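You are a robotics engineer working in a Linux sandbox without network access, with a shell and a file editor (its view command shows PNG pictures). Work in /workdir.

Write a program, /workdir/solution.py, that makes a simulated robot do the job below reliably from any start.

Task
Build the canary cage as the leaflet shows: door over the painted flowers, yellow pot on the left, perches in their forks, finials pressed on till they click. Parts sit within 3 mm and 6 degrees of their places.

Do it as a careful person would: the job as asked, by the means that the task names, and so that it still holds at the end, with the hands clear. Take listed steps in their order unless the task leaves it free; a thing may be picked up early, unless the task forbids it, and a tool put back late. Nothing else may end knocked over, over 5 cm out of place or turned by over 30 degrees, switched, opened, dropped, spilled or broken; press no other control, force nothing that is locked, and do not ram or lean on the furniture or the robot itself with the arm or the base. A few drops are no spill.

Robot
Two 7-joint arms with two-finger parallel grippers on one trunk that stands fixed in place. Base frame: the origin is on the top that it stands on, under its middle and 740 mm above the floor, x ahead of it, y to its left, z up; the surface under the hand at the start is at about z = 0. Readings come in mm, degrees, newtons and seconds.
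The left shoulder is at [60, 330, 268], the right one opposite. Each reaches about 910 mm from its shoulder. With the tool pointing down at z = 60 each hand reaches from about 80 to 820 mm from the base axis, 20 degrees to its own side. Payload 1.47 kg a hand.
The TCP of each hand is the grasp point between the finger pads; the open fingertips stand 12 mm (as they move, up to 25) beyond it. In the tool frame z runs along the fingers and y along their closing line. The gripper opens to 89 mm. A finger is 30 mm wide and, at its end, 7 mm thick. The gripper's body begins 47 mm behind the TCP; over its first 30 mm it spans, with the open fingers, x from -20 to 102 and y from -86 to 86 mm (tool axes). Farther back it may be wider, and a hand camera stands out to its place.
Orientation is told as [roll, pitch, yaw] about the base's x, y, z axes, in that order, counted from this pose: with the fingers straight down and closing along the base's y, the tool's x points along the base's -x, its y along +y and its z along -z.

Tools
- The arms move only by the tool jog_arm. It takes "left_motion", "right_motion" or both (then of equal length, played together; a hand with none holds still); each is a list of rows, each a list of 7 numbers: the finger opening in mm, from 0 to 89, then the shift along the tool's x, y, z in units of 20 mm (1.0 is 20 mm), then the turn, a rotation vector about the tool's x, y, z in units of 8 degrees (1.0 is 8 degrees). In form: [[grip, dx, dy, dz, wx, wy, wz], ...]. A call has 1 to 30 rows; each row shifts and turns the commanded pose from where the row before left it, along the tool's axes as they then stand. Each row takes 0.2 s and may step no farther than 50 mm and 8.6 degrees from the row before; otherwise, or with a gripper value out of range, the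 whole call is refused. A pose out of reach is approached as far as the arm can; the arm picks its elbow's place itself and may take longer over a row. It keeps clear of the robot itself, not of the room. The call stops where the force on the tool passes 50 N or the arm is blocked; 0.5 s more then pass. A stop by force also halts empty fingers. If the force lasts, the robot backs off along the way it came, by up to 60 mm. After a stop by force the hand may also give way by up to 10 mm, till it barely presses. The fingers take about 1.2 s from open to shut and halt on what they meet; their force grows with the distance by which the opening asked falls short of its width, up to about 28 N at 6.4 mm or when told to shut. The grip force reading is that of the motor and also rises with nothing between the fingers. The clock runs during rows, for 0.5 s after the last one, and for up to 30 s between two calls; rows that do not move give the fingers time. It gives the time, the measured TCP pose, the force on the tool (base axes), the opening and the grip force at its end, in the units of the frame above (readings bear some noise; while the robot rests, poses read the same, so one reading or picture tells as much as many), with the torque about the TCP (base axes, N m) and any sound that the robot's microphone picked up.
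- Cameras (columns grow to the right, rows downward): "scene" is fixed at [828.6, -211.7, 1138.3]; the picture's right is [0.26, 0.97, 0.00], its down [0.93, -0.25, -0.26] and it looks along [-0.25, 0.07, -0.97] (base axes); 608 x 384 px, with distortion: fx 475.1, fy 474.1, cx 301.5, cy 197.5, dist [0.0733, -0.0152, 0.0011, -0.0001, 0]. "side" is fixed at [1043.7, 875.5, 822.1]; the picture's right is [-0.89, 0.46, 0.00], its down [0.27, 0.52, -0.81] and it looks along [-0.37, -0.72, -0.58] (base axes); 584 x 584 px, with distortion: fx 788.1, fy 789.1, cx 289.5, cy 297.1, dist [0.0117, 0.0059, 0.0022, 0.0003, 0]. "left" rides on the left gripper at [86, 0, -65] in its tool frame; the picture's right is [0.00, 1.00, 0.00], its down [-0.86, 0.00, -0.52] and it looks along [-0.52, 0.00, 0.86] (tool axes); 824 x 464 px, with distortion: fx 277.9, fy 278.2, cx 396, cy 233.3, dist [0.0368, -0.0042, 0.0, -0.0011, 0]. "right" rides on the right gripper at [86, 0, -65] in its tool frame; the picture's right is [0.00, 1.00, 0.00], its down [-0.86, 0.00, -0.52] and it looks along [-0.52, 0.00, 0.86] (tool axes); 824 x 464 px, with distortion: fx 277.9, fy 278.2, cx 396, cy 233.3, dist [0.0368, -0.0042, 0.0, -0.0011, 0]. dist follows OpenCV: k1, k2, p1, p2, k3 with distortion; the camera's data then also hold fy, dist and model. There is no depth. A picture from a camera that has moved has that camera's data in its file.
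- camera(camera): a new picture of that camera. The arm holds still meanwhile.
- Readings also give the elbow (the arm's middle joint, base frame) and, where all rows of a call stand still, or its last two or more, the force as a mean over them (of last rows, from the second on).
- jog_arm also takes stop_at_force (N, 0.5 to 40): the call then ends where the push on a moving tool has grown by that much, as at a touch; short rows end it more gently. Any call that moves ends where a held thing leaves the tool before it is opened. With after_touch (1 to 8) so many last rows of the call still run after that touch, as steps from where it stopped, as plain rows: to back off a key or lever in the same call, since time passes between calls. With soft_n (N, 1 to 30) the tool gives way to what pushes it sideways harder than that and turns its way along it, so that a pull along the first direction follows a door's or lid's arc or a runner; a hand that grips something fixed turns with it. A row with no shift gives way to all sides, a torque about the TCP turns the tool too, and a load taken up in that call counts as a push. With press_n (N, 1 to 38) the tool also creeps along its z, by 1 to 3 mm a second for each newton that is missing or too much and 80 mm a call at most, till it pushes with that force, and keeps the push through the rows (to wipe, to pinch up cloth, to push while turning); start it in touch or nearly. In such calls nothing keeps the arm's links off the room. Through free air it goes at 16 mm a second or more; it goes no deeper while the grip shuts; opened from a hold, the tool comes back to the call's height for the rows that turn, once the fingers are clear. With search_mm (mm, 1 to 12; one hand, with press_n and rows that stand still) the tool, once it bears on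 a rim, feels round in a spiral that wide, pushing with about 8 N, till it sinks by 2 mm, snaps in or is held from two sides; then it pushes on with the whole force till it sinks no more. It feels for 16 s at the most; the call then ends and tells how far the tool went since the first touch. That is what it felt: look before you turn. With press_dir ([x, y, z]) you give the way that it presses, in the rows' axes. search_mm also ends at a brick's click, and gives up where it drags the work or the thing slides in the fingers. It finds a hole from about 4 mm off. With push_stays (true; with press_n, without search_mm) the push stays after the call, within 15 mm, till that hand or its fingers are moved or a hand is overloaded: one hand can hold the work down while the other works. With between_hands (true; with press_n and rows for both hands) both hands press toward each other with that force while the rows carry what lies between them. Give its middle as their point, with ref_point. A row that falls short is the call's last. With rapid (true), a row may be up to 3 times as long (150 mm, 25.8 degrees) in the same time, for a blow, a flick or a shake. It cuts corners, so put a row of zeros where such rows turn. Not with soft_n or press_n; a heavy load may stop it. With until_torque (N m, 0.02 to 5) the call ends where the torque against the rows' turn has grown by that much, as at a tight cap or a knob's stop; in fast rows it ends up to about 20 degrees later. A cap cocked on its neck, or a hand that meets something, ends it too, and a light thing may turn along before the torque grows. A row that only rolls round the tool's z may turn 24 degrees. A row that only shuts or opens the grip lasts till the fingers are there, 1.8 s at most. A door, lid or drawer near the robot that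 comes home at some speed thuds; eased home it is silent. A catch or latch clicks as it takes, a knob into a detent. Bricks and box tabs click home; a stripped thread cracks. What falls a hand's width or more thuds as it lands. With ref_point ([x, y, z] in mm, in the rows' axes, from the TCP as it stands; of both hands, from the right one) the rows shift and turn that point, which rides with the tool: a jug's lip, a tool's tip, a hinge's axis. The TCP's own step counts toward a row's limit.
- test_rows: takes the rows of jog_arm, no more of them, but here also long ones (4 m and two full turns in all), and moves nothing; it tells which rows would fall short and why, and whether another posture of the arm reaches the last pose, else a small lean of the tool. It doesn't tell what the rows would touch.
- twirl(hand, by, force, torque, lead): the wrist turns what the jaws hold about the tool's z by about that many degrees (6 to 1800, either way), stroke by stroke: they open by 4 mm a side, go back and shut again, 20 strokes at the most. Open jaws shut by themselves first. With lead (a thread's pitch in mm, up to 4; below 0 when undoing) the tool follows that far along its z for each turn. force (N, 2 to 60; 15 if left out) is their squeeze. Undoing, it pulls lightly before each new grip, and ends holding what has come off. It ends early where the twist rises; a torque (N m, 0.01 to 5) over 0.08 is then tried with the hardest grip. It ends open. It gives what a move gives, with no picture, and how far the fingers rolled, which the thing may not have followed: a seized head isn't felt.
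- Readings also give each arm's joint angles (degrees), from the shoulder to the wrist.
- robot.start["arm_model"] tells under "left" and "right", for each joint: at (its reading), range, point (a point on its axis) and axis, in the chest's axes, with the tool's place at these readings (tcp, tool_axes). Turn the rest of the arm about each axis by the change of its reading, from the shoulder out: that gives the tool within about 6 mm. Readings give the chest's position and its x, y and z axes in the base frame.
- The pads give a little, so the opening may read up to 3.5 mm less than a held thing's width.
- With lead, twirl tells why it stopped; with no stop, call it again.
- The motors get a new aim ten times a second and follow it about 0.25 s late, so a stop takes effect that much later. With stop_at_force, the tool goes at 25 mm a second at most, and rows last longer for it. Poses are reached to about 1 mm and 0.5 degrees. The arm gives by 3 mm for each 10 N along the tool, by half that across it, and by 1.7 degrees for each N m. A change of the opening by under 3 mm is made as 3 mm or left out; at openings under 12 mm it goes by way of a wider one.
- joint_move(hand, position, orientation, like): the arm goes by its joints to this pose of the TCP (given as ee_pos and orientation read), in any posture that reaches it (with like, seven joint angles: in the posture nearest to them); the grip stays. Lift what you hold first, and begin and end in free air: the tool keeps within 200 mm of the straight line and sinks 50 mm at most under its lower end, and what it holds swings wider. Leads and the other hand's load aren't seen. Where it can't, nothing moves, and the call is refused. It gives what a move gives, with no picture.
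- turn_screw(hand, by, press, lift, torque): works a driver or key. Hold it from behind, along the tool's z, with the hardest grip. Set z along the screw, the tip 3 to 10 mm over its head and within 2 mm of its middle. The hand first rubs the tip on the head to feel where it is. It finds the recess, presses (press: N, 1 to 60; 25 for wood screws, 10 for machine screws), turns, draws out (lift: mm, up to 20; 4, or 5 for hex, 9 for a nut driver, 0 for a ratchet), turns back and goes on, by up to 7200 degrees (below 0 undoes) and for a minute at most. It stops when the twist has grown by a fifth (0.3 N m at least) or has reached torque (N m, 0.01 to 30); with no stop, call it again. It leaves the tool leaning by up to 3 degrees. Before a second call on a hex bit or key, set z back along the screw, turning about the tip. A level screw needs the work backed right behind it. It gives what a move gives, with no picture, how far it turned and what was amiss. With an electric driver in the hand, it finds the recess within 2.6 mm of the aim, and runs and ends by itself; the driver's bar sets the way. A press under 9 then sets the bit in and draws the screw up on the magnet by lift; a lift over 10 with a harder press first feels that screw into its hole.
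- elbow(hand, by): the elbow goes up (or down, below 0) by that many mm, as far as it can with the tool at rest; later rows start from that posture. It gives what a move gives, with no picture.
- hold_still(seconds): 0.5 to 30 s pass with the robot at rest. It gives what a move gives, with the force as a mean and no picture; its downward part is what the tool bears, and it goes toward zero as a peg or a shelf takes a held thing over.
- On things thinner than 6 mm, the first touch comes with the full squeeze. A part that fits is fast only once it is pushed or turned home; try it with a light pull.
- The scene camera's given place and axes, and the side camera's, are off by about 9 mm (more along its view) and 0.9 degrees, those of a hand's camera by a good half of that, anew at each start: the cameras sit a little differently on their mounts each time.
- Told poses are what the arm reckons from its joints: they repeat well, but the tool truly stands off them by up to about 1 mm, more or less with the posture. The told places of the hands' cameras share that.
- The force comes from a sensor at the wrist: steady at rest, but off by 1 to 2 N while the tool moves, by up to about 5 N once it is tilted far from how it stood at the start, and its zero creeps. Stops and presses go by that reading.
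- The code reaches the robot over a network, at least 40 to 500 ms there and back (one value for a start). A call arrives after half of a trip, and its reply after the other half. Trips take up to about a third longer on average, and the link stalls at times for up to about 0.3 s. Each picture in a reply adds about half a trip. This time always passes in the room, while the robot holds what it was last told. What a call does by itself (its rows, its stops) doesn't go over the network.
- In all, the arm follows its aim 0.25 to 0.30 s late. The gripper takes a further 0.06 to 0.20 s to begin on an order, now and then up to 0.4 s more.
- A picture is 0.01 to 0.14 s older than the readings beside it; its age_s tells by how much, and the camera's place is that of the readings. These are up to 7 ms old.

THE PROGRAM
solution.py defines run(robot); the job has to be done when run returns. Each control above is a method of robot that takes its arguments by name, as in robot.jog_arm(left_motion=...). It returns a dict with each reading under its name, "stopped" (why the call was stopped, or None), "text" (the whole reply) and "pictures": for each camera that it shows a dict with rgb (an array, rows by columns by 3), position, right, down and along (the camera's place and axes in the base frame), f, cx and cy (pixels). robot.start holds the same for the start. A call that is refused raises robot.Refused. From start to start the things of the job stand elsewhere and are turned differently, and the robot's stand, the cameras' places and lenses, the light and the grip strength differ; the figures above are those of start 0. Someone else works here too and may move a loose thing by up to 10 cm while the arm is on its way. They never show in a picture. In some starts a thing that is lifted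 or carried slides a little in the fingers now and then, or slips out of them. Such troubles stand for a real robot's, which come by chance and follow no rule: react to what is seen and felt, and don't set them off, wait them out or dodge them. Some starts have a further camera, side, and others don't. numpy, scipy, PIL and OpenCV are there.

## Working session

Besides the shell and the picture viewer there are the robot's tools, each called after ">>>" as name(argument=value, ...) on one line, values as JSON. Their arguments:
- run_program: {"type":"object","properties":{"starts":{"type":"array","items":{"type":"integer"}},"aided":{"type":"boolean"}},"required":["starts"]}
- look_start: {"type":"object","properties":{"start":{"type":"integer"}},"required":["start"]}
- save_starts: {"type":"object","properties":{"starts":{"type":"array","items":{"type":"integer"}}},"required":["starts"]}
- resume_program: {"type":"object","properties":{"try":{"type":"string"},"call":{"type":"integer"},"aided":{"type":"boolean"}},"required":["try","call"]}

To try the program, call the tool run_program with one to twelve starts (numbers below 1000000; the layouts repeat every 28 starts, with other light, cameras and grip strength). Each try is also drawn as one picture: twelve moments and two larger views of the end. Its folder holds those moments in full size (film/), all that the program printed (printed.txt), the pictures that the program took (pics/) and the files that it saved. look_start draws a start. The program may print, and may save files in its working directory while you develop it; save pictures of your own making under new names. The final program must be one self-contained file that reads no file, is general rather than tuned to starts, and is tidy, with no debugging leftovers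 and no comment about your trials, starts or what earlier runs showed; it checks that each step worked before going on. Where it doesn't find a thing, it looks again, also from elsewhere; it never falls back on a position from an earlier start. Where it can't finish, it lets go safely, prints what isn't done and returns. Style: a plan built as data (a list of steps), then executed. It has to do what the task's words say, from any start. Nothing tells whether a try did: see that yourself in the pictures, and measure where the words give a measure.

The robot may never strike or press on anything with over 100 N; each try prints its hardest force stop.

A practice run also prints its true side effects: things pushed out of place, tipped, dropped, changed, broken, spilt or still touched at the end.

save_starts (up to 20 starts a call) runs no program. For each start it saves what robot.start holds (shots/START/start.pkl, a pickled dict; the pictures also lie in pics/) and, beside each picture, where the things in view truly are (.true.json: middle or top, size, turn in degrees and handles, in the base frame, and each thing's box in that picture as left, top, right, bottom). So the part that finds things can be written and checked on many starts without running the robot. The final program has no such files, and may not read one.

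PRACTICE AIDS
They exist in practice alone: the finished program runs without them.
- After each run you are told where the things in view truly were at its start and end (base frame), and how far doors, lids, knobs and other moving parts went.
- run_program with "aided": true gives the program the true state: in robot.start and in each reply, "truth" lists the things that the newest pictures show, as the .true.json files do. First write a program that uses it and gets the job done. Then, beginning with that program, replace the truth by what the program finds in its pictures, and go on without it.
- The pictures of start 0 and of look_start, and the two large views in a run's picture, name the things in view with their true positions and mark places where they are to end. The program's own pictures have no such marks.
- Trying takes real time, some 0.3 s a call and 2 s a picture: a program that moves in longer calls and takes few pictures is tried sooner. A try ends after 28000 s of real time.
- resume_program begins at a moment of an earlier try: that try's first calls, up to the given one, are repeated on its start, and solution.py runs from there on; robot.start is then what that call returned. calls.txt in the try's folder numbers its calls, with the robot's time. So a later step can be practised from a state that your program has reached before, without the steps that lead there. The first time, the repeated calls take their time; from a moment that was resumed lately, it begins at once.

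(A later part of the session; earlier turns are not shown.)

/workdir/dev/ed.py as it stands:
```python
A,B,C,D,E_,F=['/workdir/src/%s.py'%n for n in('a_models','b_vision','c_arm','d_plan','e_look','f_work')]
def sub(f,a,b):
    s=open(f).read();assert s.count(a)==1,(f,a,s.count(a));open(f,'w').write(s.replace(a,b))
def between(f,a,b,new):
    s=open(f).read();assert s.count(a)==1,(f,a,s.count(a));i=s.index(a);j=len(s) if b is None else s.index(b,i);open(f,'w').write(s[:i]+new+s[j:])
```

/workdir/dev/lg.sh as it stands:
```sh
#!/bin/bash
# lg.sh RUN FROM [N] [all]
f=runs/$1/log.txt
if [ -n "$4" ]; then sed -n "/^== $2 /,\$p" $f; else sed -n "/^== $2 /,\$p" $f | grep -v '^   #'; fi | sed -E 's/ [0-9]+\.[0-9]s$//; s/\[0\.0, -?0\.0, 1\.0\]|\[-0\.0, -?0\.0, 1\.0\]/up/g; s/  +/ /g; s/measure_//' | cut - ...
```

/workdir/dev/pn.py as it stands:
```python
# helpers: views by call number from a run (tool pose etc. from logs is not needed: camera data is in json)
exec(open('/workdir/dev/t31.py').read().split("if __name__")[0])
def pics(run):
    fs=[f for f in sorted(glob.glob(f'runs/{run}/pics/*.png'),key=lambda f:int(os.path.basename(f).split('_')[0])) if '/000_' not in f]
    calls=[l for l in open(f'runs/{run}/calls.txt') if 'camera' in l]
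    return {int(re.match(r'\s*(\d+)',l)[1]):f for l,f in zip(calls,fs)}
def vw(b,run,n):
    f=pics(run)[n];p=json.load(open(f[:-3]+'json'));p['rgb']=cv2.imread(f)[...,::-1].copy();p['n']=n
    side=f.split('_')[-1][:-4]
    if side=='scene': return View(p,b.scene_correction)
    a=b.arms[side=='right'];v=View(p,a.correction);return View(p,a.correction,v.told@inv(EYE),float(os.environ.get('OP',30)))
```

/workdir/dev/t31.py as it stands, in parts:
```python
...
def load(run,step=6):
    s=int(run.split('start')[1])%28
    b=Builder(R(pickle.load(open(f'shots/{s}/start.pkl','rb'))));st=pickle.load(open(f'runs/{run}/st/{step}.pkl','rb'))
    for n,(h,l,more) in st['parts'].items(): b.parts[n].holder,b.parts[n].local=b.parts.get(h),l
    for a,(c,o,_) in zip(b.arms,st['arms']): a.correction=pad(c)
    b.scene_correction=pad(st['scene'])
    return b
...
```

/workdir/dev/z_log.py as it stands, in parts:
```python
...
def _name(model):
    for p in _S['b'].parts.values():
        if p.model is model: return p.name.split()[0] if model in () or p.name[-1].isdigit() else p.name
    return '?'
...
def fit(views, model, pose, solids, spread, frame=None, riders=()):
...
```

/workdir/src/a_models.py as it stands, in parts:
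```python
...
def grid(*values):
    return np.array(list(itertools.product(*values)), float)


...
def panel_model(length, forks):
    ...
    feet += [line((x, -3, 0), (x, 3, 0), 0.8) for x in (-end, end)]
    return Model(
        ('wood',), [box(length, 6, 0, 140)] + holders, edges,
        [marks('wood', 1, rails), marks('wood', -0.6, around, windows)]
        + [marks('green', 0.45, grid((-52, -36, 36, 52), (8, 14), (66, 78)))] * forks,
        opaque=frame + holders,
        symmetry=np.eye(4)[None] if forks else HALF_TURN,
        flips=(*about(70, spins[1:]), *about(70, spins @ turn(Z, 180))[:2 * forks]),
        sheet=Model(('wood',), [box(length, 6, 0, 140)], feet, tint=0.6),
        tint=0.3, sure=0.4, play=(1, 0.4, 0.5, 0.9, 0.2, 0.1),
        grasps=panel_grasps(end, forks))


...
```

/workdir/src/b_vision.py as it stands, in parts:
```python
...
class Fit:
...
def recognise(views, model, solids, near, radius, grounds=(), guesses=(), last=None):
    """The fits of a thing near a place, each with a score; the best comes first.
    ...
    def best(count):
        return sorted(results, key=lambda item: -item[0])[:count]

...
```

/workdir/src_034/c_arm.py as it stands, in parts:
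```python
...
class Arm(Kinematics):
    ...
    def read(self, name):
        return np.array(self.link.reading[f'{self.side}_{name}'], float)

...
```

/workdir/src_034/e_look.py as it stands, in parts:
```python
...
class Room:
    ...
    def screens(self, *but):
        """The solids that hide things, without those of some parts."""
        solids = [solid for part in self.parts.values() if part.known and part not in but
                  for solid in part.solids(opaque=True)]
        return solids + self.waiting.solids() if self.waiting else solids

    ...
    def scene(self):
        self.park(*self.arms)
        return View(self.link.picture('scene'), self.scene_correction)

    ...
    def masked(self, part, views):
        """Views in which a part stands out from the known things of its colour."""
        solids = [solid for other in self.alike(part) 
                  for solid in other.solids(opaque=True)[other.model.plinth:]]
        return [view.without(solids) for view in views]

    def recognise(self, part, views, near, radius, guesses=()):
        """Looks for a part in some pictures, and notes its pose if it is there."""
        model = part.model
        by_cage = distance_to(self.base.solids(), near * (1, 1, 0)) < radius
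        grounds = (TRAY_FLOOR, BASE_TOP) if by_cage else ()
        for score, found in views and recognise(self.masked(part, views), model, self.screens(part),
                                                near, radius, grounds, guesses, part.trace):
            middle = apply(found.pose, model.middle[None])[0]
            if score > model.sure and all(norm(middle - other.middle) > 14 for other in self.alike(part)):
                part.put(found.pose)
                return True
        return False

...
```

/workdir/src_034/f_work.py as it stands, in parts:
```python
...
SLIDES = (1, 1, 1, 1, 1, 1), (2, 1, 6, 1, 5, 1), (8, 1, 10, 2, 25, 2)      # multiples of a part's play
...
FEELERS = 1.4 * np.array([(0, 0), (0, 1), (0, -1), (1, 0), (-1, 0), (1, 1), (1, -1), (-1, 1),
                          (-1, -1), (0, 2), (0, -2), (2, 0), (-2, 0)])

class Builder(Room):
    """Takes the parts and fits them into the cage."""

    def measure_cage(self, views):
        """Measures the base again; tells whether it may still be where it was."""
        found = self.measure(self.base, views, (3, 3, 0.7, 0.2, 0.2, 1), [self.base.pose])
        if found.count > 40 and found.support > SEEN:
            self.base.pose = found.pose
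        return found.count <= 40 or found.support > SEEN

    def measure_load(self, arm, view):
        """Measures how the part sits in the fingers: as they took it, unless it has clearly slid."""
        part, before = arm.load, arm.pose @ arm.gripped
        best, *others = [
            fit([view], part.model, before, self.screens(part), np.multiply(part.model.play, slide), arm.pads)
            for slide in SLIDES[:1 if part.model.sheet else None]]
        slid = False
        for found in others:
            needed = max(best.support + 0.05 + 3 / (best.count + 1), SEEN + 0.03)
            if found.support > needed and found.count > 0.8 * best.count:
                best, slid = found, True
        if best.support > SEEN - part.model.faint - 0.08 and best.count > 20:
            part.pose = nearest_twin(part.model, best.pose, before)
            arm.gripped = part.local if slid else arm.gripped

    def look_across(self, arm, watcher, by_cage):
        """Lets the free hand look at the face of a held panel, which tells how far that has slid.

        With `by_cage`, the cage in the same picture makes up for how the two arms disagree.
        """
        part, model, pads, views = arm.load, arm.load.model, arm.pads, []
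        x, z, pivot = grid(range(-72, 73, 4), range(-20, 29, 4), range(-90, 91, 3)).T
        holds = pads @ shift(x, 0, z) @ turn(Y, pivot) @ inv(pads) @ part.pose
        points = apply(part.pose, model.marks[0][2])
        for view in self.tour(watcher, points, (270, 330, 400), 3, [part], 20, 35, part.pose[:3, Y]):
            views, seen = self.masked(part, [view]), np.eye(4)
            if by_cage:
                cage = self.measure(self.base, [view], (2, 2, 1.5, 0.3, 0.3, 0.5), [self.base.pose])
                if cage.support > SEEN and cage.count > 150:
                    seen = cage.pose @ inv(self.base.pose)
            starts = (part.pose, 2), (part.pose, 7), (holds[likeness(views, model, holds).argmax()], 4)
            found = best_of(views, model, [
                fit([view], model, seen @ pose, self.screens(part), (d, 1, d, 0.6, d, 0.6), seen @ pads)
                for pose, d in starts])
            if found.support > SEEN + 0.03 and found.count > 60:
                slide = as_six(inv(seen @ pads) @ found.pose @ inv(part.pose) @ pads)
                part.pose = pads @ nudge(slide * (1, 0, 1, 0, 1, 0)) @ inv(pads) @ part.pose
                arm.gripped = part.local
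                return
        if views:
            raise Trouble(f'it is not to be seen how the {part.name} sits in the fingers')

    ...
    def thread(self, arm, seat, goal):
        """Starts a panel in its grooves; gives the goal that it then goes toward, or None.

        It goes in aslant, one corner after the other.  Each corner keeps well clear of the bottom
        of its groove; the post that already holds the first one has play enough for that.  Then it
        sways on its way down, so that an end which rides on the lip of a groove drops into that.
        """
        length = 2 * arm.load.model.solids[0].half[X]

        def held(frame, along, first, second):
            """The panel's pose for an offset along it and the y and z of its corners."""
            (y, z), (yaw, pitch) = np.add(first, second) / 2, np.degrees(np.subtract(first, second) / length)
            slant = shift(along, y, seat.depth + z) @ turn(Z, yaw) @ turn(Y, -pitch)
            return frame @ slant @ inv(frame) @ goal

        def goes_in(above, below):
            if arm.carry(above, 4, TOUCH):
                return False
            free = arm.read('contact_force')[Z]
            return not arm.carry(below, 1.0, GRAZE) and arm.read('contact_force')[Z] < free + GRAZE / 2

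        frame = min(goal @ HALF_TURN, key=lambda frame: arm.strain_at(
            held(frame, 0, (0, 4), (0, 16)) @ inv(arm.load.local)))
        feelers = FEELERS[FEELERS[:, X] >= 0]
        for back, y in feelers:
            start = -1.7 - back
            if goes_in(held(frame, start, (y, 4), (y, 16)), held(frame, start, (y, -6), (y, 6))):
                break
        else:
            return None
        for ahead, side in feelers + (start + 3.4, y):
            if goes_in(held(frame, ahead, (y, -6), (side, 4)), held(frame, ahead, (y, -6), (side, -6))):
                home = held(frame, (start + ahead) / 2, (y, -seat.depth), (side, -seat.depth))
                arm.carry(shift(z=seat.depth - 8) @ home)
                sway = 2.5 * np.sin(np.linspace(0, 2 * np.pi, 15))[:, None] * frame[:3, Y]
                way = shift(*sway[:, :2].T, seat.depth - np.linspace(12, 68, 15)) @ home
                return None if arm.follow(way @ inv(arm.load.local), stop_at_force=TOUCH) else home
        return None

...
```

View /workdir/v/a.png

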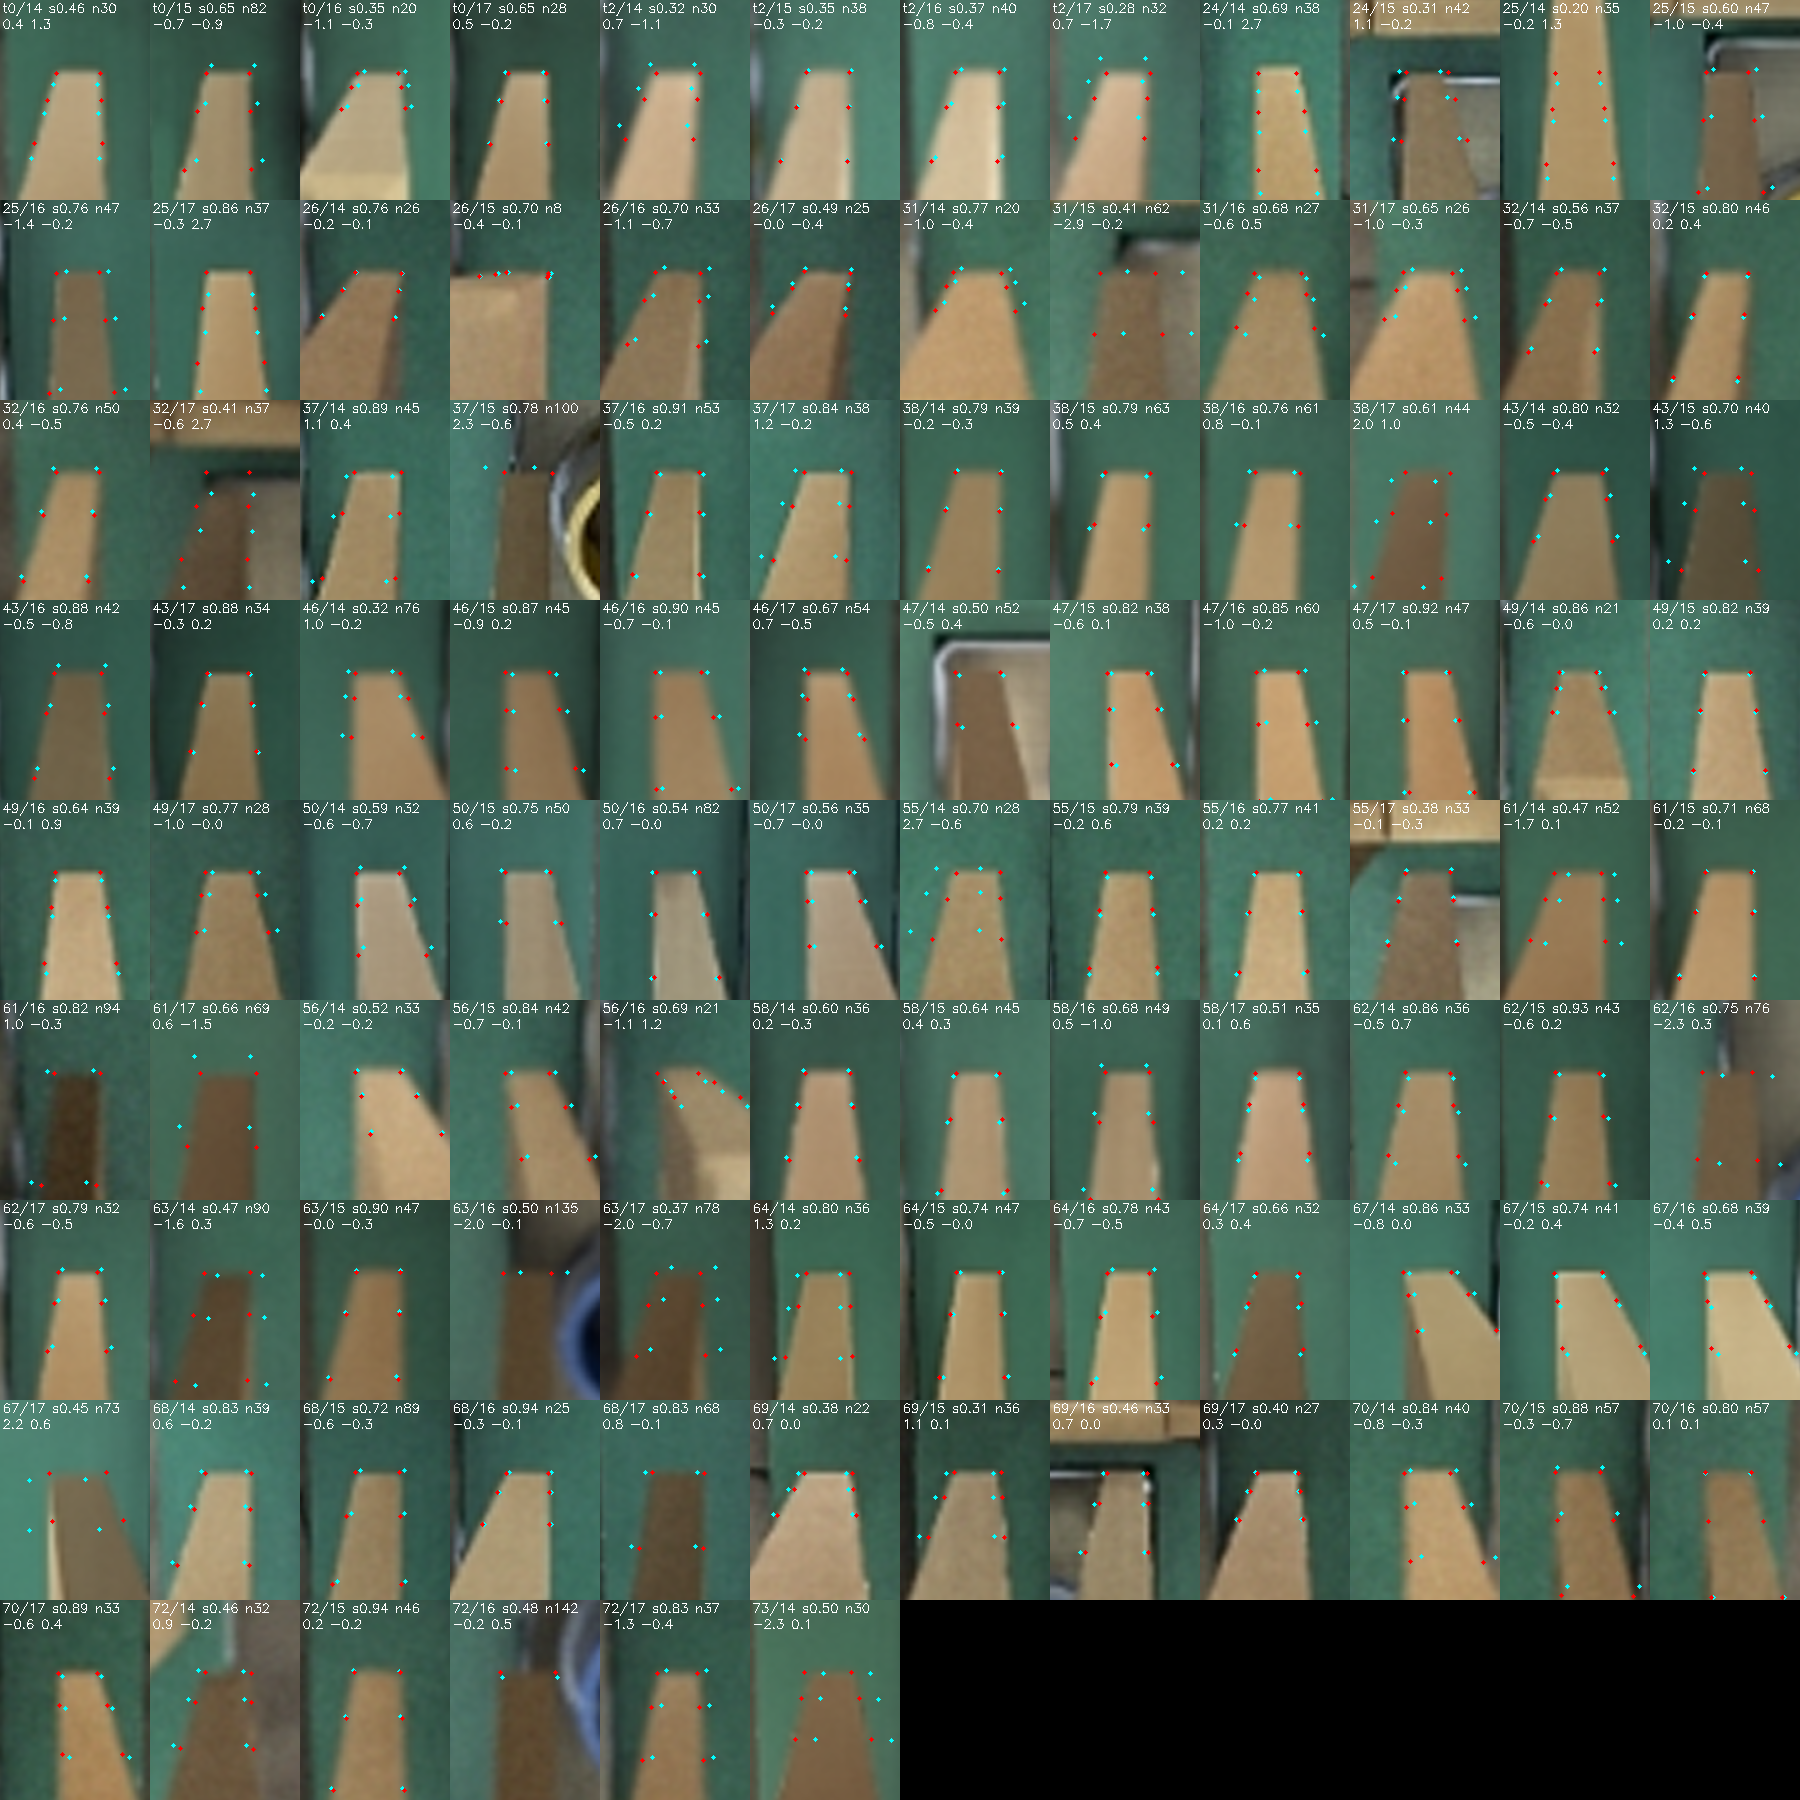

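```bash
cd /workdir; python - <<'E'
exec(open('/workdir/dev/ed.py').read())
sub(A,"feet, tint=0.6)","feet, tint=0.4)")
between(F,"        part, before = arm.load, arm.pose @ arm.gripped\n","        slid = False\n","""        part, before = arm.load, arm.pose @ arm.gripped
        model, slides, least = (part.model.sheet, SLIDES[:1], 6) if part.model.sheet else (part.model, SLIDES, 20)
        best, *others = [
            fit([view], model, before, self.screens(part), np.multiply(part.model.play, slide), arm.pads)
            for slide in slides]
""")
sub(F,"- 0.08 and best.count > 20:","- 0.08 and best.count > least:")
sub(F,"""        part, model, pads, views = arm.load, arm.load.model, arm.pads, []
""","""        part, model, pads, views = arm.load, arm.load.model, arm.pads, []
        part.pose = arm.pose @ arm.gripped
""")
sub(F,"""        It goes in aslant, one corner after the other.  Each corner keeps well clear of the bottom
        of its groove; the post that already holds the first one has play enough for that.  Then it
        sways on its way down, so that an end which rides on the lip of a groove drops into that.
""","""        It goes in aslant, one corner after the other.  Each corner first feels across its post well
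        toward the bottom of the groove, so that it can't slip down outside of that; the post that
        already holds the first one has play enough to give way.  Then the panel sways on its way
        down, so that an end which rides on the lip of a groove drops into that.
""")
between(F,"        feelers = FEELERS[FEELERS[:, X] >= 0]\n","            if goes_in(held(frame, start","""        for start, y in grid((-0.6, -2.2, -3.8), ACROSS):
""")
sub(F,"for ahead, side in feelers + (start + 3.4, y):","for ahead, side in grid((1.5, 3.1), ACROSS) + (start, y):")
sub(F,"""

class Builder(Room):""","""ACROSS = 0.95 * np.array([0, 1, -1, 2, -2, 3, -3, 4, -4])       # likewise across a groove


class Builder(Room):""")
E
sed -i "s/    for p in _S\['b'\].parts.values():\n        if p.model is model/XX/" dev/z_log.py
python - <<'E'
f='/workdir/dev/z_log.py';s=open(f).read()
s=s.replace("        if p.model is model: return","        if p.model.sheet is model: return 'foot'\n        if p.model is model: return")
open(f,'w').write(s)
E
grep -n "ACROSS" -B2 -A3 src/f_work.py | head -60; cat dev/t65.py dev/t66.py
```

```text
11-FEELERS = 1.4 * np.array([(0, 0), (0, 1), (0, -1), (1, 0), (-1, 0), (1, 1), (1, -1), (-1, 1),
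12-                          (-1, -1), (0, 2), (0, -2), (2, 0), (-2, 0)])
13:ACROSS = 0.95 * np.array([0, 1, -1, 2, -2, 3, -3, 4, -4])       # likewise across a groove
14-
15-
16-class Builder(Room):
--
220-        frame = min(goal @ HALF_TURN, key=lambda frame: arm.strain_at(
221-            held(frame, 0, (0, 4), (0, 16)) @ inv(arm.load.local)))
222:        for start, y in grid((-0.6, -2.2, -3.8), ACROSS):
223-            if goes_in(held(frame, start, (y, 4), (y, 16)), held(frame, start, (y, -6), (y, 6))):
224-                break
225-        else:
226-            return None
227:        for ahead, side in grid((1.5, 3.1), ACROSS) + (start, y):
228-            if goes_in(held(frame, ahead, (y, -6), (side, 4)), held(frame, ahead, (y, -6), (side, -6))):
229-                home = held(frame, (start + ahead) / 2, (y, -seat.depth), (side, -seat.depth))
230-                arm.carry(shift(z=seat.depth - 8) @ home)
exec(open('/workdir/dev/pn.py').read())
def why(run,step,name,pose=None):
    b=load(run,step);p=b.parts[name];seat=make_plan(b)[step][2][1];m=p.model
    if pose is not None:p.put(pose)
    S=b.obstacles(p)
    print(run,name,desc(p),'seat',seat.pose[:3,3])
    for a in b.arms:
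        for nm,ss in (('solids',S),('free',[])):
            here=stances(a,m,p.pose,m.grasps,m.lift,ss);home=stances(a,m,shift(z=seat.short)@seat.pose,m.grasps,seat.hover-seat.short,ss)
            home[[not g.steady for g in m.grasps]]=np.inf
            print('  ',a.side,nm,'here',np.isfinite(here.min(1)).sum(),here.min().round(1),'home',np.isfinite(home.min(1)).sum(),home.min().round(1),'both',np.isfinite(here.min(1)+home.min(1)).sum())
    return b,p,seat
if __name__=='__main__':
    why('034_start67',19,'perch 2');why('034_start64',28,'finial 4');why('034_start69',28,'finial 4');why('034_start57',7,'tray')
exec(open('/workdir/dev/t65.py').read().split("if __name__")[0])
from collections import Counter
def blockers(b,p,a,pose,rise):
    m=p.model;c=stances(a,m,pose,m.grasps,rise,[]);C=Counter()
    named=[(n,q.solids()) for n,q in b.parts.items() if q.known and q is not p]+[('fence',b.fence)]
    for g,s in zip(*np.where(np.isfinite(c))):
        t=pose@m.symmetry[s]@m.grasps[g].tool
        q=a.joints(np.array([t,t@shift(z=-BACK_OFF),shift(z=rise)@t]))[0];k=[]
        for n,ss in named:
            P,R=a.cover(q,gripper_spheres(m.grasps[g].opening));d=distance_to(ss,P)-R
            if d.min()<0: i=np.unravel_index(d.argmin(),d.shape);k.append((n,int(i[0]),int(i[1]) if i[1]<8 else 'hand',int(d.min()//5*5)))
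        C[tuple(k)]+=1
    for k,v in C.most_common(6): print('      ',v,k)
if __name__=='__main__':
  for run,step,n,ai in (('034_start67',19,'perch 2',1),('034_start64',28,'finial 4',1),('034_start69',28,'finial 4',1),('034_start57',7,'tray',1)):
    b=load(run,step);p=b.parts[n];print(run,desc(p));blockers(b,p,b.arms[ai],p.pose,p.model.lift)
    print('  ',*[n+desc(q) for n,q in b.parts.items() if n in('leaflet','mat','board','roof')], b.fence[0].pose[:2,3])
```

```bash
cd /workdir; python - <<'E'
exec(open('/workdir/dev/ed.py').read())
sub(E_,"""        for score, found in views and recognise(self.masked(part, views), model, self.screens(part),
                                                near, radius, grounds, guesses, part.trace):""","""        last = part.pose if part.known else part.trace
        for score, found in views and recognise(self.masked(part, views), model, self.screens(part),
                                                near, radius, grounds, guesses, last):""")
import cv2,glob,numpy as np
ims=[]
for s in (67,70,57,64,69,73):
    f=[f for f in sorted(glob.glob(f'/workdir/runs/034_start{s}/pics/*scene.png')) if '/000_' not in f][0]
    im=cv2.imread(f);cv2.putText(im,str(s),(5,20),0,.7,(0,0,255),2);ims.append(cv2.resize(im,(608,384)))
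cv2.imwrite('/workdir/v/a.png',np.vstack([np.hstack(ims[:3]),np.hstack(ims[3:])]))
E
W=190 dev/lg.sh 034_start70 26 45 all | grep -v "joi \|fit scored"; python dev/t65.py; python dev/t66.py
```

```text
== 26 finial put on call 748 real 1923
 LEG finial 3 right rest c12.6 at[20.3 -0. 0.6] z[-0.97, 0.0, 0.26] (705.0 -590.7 23.0|123.0|[0.54, -0.84, 0.0])>(438.0 2.5 23.4|151.9|[-0.71, -0.71, -0.0])
 LEG finial 4 right rest c12.9 at[-20.3 0. 0.6] z[0.97, -0.0, 0.26] (719.4 -546.8 23.0|177.0|[1.0, -0.05, -0.0])>(438.0 2.5 23.4|-28.1|[-1.0, -0.0, -0.0])
 > locate
 fit inspect<g mat pics[754, 757] sup 0.80 n120 d[ 0.7 1.3 0. -0. 0. -0.1] -> (568.6 -472.0 0.0|-175.9|up) 0.1s 
 recognise finial pics[754, 757] r15 0.97/0.68/131(704.0 -589.8 23.1|122.6|[0.54, -0.84, 0.0]) 0.95/0.66/133(704.0 -590.0 23.0|123.0|[0.54, -0.84, 0.01]) 0.62/0.25/133(719.1 -607.5 23.2|137.
 LEG finial 3 right rest c12.5 at[20.3 -0. 0.6] z[-0.97, 0.0, 0.26] (704.0 -589.8 23.1|122.6|[0.54, -0.84, 0.0])>(438.0 2.5 23.4|151.9|[-0.71, -0.71, -0.0])
 > take
 #760 t1479 jog r3 [ 696.5 -577.8 97.3] w28.0 F[0.7 0.2 0.3] j3=0 
 fit look_again<seize finial pics[762] sup 0.63 n58 d[-0.6 -2.7 -0. 0. 0. -0.8] -> (703.6 -592.4 23.1|121.9|[0.53, -0.85, 0.0]) 0.1s 
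 #763 t1482 jog r1 [ 695.5 -580.9 97.4] w28.0 F[0.9 0.7 0.6] j3=0 
 #764 t1484 jog r7 [ 700.5 -588.4 65.2] w28.0 F[0.8 0. 0.5] j3=0 {'stop_at_force': 6.0} 
 fit look_again<seize finial pics[766] sup 0.55 n58 d[-0.1 -0.7 -0.2 0. 0. -0.2] -> (703.5 -593.1 22.9|-134.3|[0.53, -0.85, -0.0]) 0.1s 
 #767 t1487 jog r1 [ 700.5 -588.1 65.3] w28.0 F[0.8 0.1 0.6] j3=0 
 #768 t1489 jog r3 [ 702.4 -592. 52.6] w28.0 F[0.7 0.4 0.6] j3=0 {'stop_at_force': 6.0} 
 #769 t1490 jog r5 [ 703.7 -593.3 44.4] w28.0 F[0.6 0.4 0.3] j3=0 {'stop_at_force': 6.0} 
 fit look_again<seize finial pics[771] sup 0.49 n57 d[ 0.7 -0.6 -0.2 0.2 0.1 1.6] -> (703.8 -594.0 22.7|-57.0|[0.55, -0.84, -0.0]) 0.1s 
 #772 t1494 jog r3 [ 703.6 -593.2 44.4] w16.8 F[0.6 0.5 0.7] j3=0 
 #773 t1496 jog r6 [ 703.4 -593.7 83.8] w16.8 F[0.5 0.2 0.2] j3=1 
 > put
 > aim
 #774 t1498 jog r3 [ 702.7 -592.7 163.7] w16.8 F[0.5 0.4 0.5] j3=2 
 #779 t1510 jog r2 [438.5 3.2 105.1] w16.8 F[ 0.4 -0.1 0.5] j3=0 
 #780 t1512 jog r6 [438.8 3.3 75.6] w16.8 F[ 0.4 -0.1 0.5] j3=1 {'stop_at_force': 4.5} 
 fit load1<seen finial pics[782] sup 0.53 n34 d[ 0.4 0. 1. -0. 0.5 0. ] -> (438.7 3.1 53.1|-146.0|[-0.71, -0.71, -0.01]) 0.1s 
 fit load2<seen finial pics[782] sup 0.48 n35 d[-0.3 0.1 1.4 -0. 0.8 0.1] -> (438.3 2.7 52.8|-143.3|[-0.71, -0.71, -0.02]) 0.1s 
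 fit load8<seen finial pics[782] sup 0.35 n39 d[-4.3 -0.3 3.8 0.7 -0.6 -0.5] -> (435.0 -0.0 50.3|-6.1|[-0.7, -0.71, 0.01]) 0.1s 
 #783 t1515 jog r1 [438.9 3.3 76.4] w16.8 F[ 0.6 -0.2 0.2] j3=0 {'stop_at_force': 4.5} 
 < aim True
 > lower
 #784 t1517 jog r6 [437.6 2.3 55.9] w16.8 F[0.5 0.1 0.4] j3=1 {'stop_at_force': 12.0} 
 #785 t1519 jog r6 [438.5 3. 48.3] w16.8 F[0.5 0. 0.6] j3=1 {'stop_at_force': 6.0} 
 < lower True
 #786 t1521 jog r3 [438.5 2.9 48.3] w28.0 F[ 0.6 -0.1 0.7] j3=1 
034_start67 perch 2 (682 56 29|[-0.0, -1.0, 0.0]) seat [ 589.57 -126.37  108.94]
   left solids here 10 0.1 home 0 inf both 0
   left free here 10 0.1 home 10 0.1 both 10
   right solids here 0 inf home 6 0.2 both 0
   right free here 10 0.2 home 10 0.0 both 10
034_start64 finial 4 (719 -657 9|[-1.0, -0.1, 0.0]) seat [ 432.37 -286.55  184.04]
   left solids here 0 inf home 63 0.5 both 0
   left free here 0 inf home 90 0.1 both 0
   right solids here 0 inf home 93 0.0 both 0
   right free here 31 0.8 home 93 0.0 both 9
034_start69 finial 4 (766 -555 8|[0.4, -0.9, 0.0]) seat [ 460.22 -114.05  184.08]
   left solids here 0 inf home 87 0.0 both 0
   left free here 0 inf home 93 0.0 both 0
   right solids here 0 inf home 93 0.0 both 0
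   right free here 4 0.9 home 93 0.0 both 0
034_start57 tray (725 -77 22|[0.0, 0.0, 1.0]) seat [475.49  -3.73  24.17]
   left solids here 0 inf home 6 0.8 both 0
   left free here 0 inf home 6 0.1 both 0
   right solids here 0 inf home 6 0.7 both 0
   right free here 6 0.0 home 6 0.0 both 6
034_start67 (682 56 29|[-0.0, -1.0, 0.0])
       4 (('board', 0, 'hand', -15), ('post 2', 0, 7, -5))
       4 (('leaflet', 0, 1, -15),)
       4 (('leaflet', 0, 1, -45), ('board', 0, 'hand', -5))
       3 (('leaflet', 0, 1, -30),)
       2 (('leaflet', 0, 1, -10),)
       2 (('leaflet', 0, 1, -5), ('board', 0, 'hand', -5))
   leaflet(237 -391 131|[-0.0, 0.0, 1.0]) board(585 127 16|[0.0, 0.0, 1.0]) mat(565 -463 6|[0.0, -0.0, 1.0]) roof(477 -551 64|[-0.0, -0.0, 1.0]) [ 553.14 -852.81]
034_start64 (719 -657 9|[-1.0, -0.1, 0.0])
       14 (('leaflet', 0, 1, -15),)
       9 (('leaflet', 0, 1, -10),)
       6 (('leaflet', 0, 1, -30), ('fence', 1, 'hand', -50))
       4 (('leaflet', 0, 0, -10),)
       2 (('leaflet', 0, 1, -40),)
       2 (('leaflet', 0, 1, -20), ('fence', 1, 'hand', -40))
   leaflet(221 -394 131|[0.0, -0.0, 1.0]) board(580 142 15|[-0.0, -0.0, 1.0]) mat(569 -462 6|[-0.0, 0.0, 1.0]) roof(492 -175 226|[0.0, 0.0, 1.0]) [ 562.45 -852.66]
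034_start69 (766 -555 8|[0.4, -0.9, 0.0])
       4 (('leaflet', 0, 1, -30), ('mat', 0, 'hand', -10))
   leaflet(248 -396 132|[-0.0, 0.0, 1.0]) board(577 146 16|[0.0, 0.0, 1.0]) mat(580 -438 7|[-0.0, -0.0, 1.0]) roof(574 -168 226|[0.0, 0.0, 1.0]) [ 583.32 -828.41]
034_start57 (725 -77 22|[0.0, 0.0, 1.0])
       6 (('roof', 0, 'hand', -5),)
   leaflet(510 -370 79|[-0.7, -0.6, -0.2]) board(272 195 15|[0.0, 0.0, 1.0]) mat(661 -219 6|[0.0, 0.0, 1.0]) roof(670 -225 65|[-0.0, 0.0, 1.0]) [ 928.31 -503.6 ]
```

View /workdir/v/a.png

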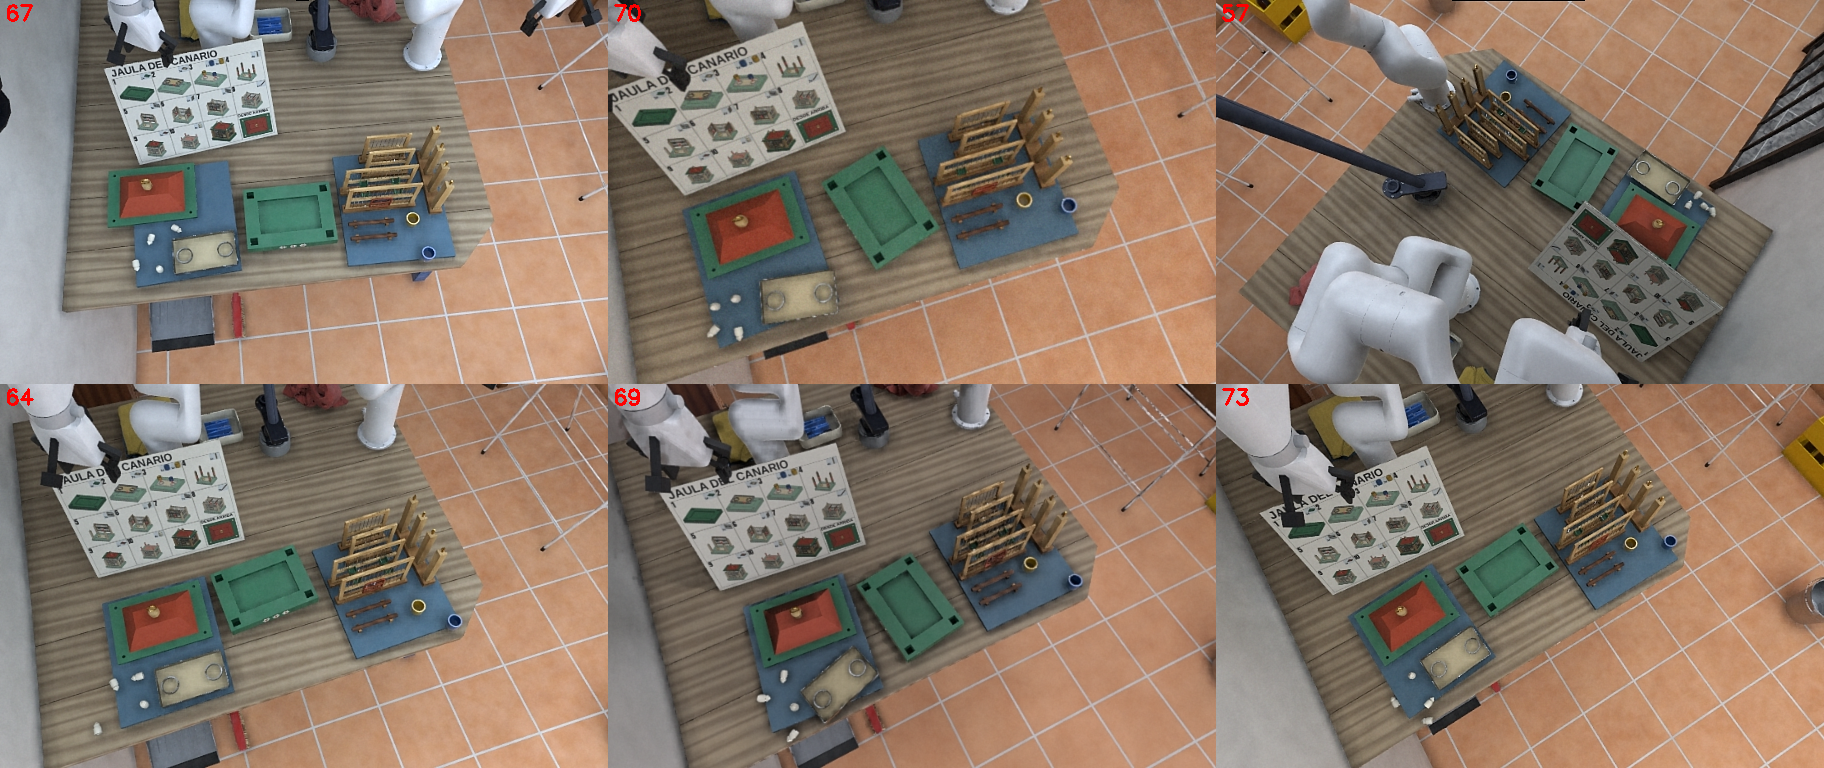

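```bash
cd /workdir; W=200 dev/lg.sh 034_start70 26 100 all | grep -v "fit scored" | sed -n 45,100p
```

```text
 #786 t1521 jog r3 [438.5 2.9 48.3] w28.0 F[ 0.6 -0.1 0.7] j3=1 
 #787 t1523 jog r5 [448.1 13.9 100.8] w28.0 F[0.5 0.2 0.2] j3=1 
 > locate
 #788 t1525 joi r [415.7 -28.2 121.2] w28.0 F[0.9 0.4 0.4] j3=3 
 #791 t1529 joi r [425.3 -6.9 124.4] w28.0 F[0.8 0.3 0.2] j3=5 
 fit inspect<g mat pics[790, 793] sup 0.60 n85 d[ 1.8 1. -0.2 0.1 -0. 0.2] -> (570.4 -471.0 -0.2|-175.8|up) 0.1s 
 recognise finial pics[790, 793] r15 1.03/0.69/145(439.5 4.7 23.3|126.4|[-0.7, -0.71, 0.0]) 0.66/0.35/65(433.7 0.7 13.5|-0.0|up) 0.66/0.28/143(425.0 -11.3 23.2|155.5|[0.71, 0.71, 0.0])
 LEG finial 3 left final c7.4 at[-24. 0. 17.3] z[0.71, -0.0, -0.71] (439.5 4.7 23.3|-53.6|[-0.7, -0.71, 0.0])>(621.7 -70.3 183.5|-103.5|up)
 > take
 #794 t1534 jog r2 [425.5 -7.3 164.9] w28.0 F[0.8 0.1 0.2] j3=5 
 #795 t1536 joi r [ 490.5 -134.7 326.4] w28.0 F[0.7 0.1 0.4] j3=-3 
 #796 t1538 joi r [ 441. -259.5 482.5] w28.0 F[0.7 0.2 0.4] j3=-0 
 #797 t1540 joi r [ 319.4 -459. 429.3] w28.0 F[0.9 0.1 0.4] j3=-0 
 !! NoWay the left arm has no clear way
 > recover
 > locate
 #798 t1544 joi r [ 444.8 -283.8 481.5] w28.0 F[0.9 0.1 0.6] j3=1 
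 #799 t1545 joi r [ 485.9 -143.3 324.6] w28.0 F[0.8 0.2 0.3] j3=10 
 #800 t1548 joi r [418.2 -25.9 161.6] w28.0 F[0.8 0.2 0.1] j3=3 
 #801 t1549 jog r2 [417.8 -26.6 121.2] w28.0 F[ 0.5 -0.3 0.5] j3=4 
 #804 t1553 joi r [434.1 -20.8 121.4] w28.0 F[ 0.8 -0.1 0.4] j3=2 
 #805 t1555 joi r [450. -14.6 121.5] w28.0 F[0.8 0.1 0.1] j3=4 
 fit inspect<g mat pics[803, 807] sup 0.57 n29 d[ 0. -0.7 0.1 0. -0. -0.3] -> (570.5 -471.7 0.1|-176.1|up) 0.1s 
 recognise finial pics[803, 807] r15 1.03/0.71/145(439.9 4.7 23.6|-154.4|[-0.7, -0.71, -0.01]) 1.00/0.68/145(439.9 4.7 23.6|-156.2|[-0.7, -0.71, -0.01]) 0.78/0.44/145(440.5 4.0 23.1|-135.5|[-0.71, -0.
 LEG finial 3 left final c7.5 at[-24. 0. 17.3] z[0.71, -0.0, -0.71] (439.9 4.7 23.6|25.6|[-0.7, -0.71, -0.01])>(621.7 -70.3 183.5|-103.5|up)
 > take
 #808 t1560 jog r2 [450.2 -14.7 161.8] w28.0 F[0.6 0.3 0.2] j3=4 
 #809 t1562 joi r [ 502.8 -145.2 327.3] w28.0 F[0.8 0.2 0.4] j3=-4 
 #810 t1564 joi r [ 445.5 -288.3 483.2] w28.0 F[0.9 0. 0.4] j3=-1 
 #811 t1566 joi r [ 319.8 -459.9 430.2] w28.0 F[0.9 0. 0.4] j3=-0 
 !! NoWay the left arm has no clear way
 > recover
 > locate
 #812 t1570 joi r [ 444.2 -284. 482.1] w28.0 F[1.1 0. 0.2] j3=1 
 #813 t1571 joi r [ 486.1 -143.7 324.5] w28.0 F[1. 0.1 0.2] j3=9 
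 #814 t1574 joi r [417.9 -25.8 161.8] w28.0 F[1. 0. 0.] j3=1 
 #815 t1575 jog r2 [417.8 -25.7 121.4] w28.0 F[ 0.9 -0.1 0.1] j3=2 
 #818 t1579 joi r [433.5 -20.2 121.9] w28.0 F[1. 0. 0.3] j3=2 
 #819 t1581 joi r [449.7 -14.1 121.2] w28.0 F[0.6 0. 0.2] j3=2 
 fit inspect<g mat pics[817, 821] sup 0.50 n28 d[ 0. -0.2 0. 0. -0. -0.1] -> (570.5 -472.0 0.0|-176.2|up) 0.1s 
 recognise finial pics[817, 821] r15 0.99/0.66/138(439.8 4.7 23.7|-147.6|[-0.7, -0.71, -0.02]) 0.79/0.45/145(440.7 3.7 23.1|-135.0|[-0.71, -0.71, -0.0]) 0.79/0.43/145(439.6 5.0 23.8|-143.1|[-0.7, -0.7
 LEG finial 3 left final c7.5 at[-24. 0. 17.3] z[0.71, -0.0, -0.71] (439.8 4.7 23.7|32.4|[-0.7, -0.71, -0.02])>(621.7 -70.3 183.5|-103.5|up)
 > take
 #822 t1587 jog r2 [449.3 -14.2 161.4] w28.0 F[ 0.4 -0.1 0.3] j3=2 
 #823 t1588 joi r [ 502.8 -145.4 327.7] w28.0 F[1. 0.1 0. ] j3=-6 
 #824 t1591 joi r [ 445.5 -287. 481.8] w28.0 F[0.7 0.1 0.1] j3=-0 
 #825 t1593 joi r [ 320.5 -459.3 429.2] w28.0 F[1. 0.2 0.3] j3=-1 
 !! NoWay the left arm has no clear way
 > recover
 > locate
 #826 t1596 joi r [ 445.8 -281.3 482.1] w28.0 F[ 1.1 0.3 -0.3] j3=1 
 #827 t1598 joi r [ 486.4 -144.1 325.8] w28.0 F[1.1 0. 0.1] j3=9 
 #828 t1600 joi r [417.8 -26.1 161.1] w28.0 F[0.3 0.6 0.2] j3=2 
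 #829 t1602 jog r2 [417.8 -26.1 121.3] w28.0 F[1. 0. 0.1] j3=2 
 #832 t1606 joi r [434.1 -20. 121.7] w28.0 F[ 1.1 -0.2 0. ] j3=2 
 #833 t1608 joi r [450.1 -13.6 120.9] w28.0 F[1. 0.2 0.4] j3=3 
```

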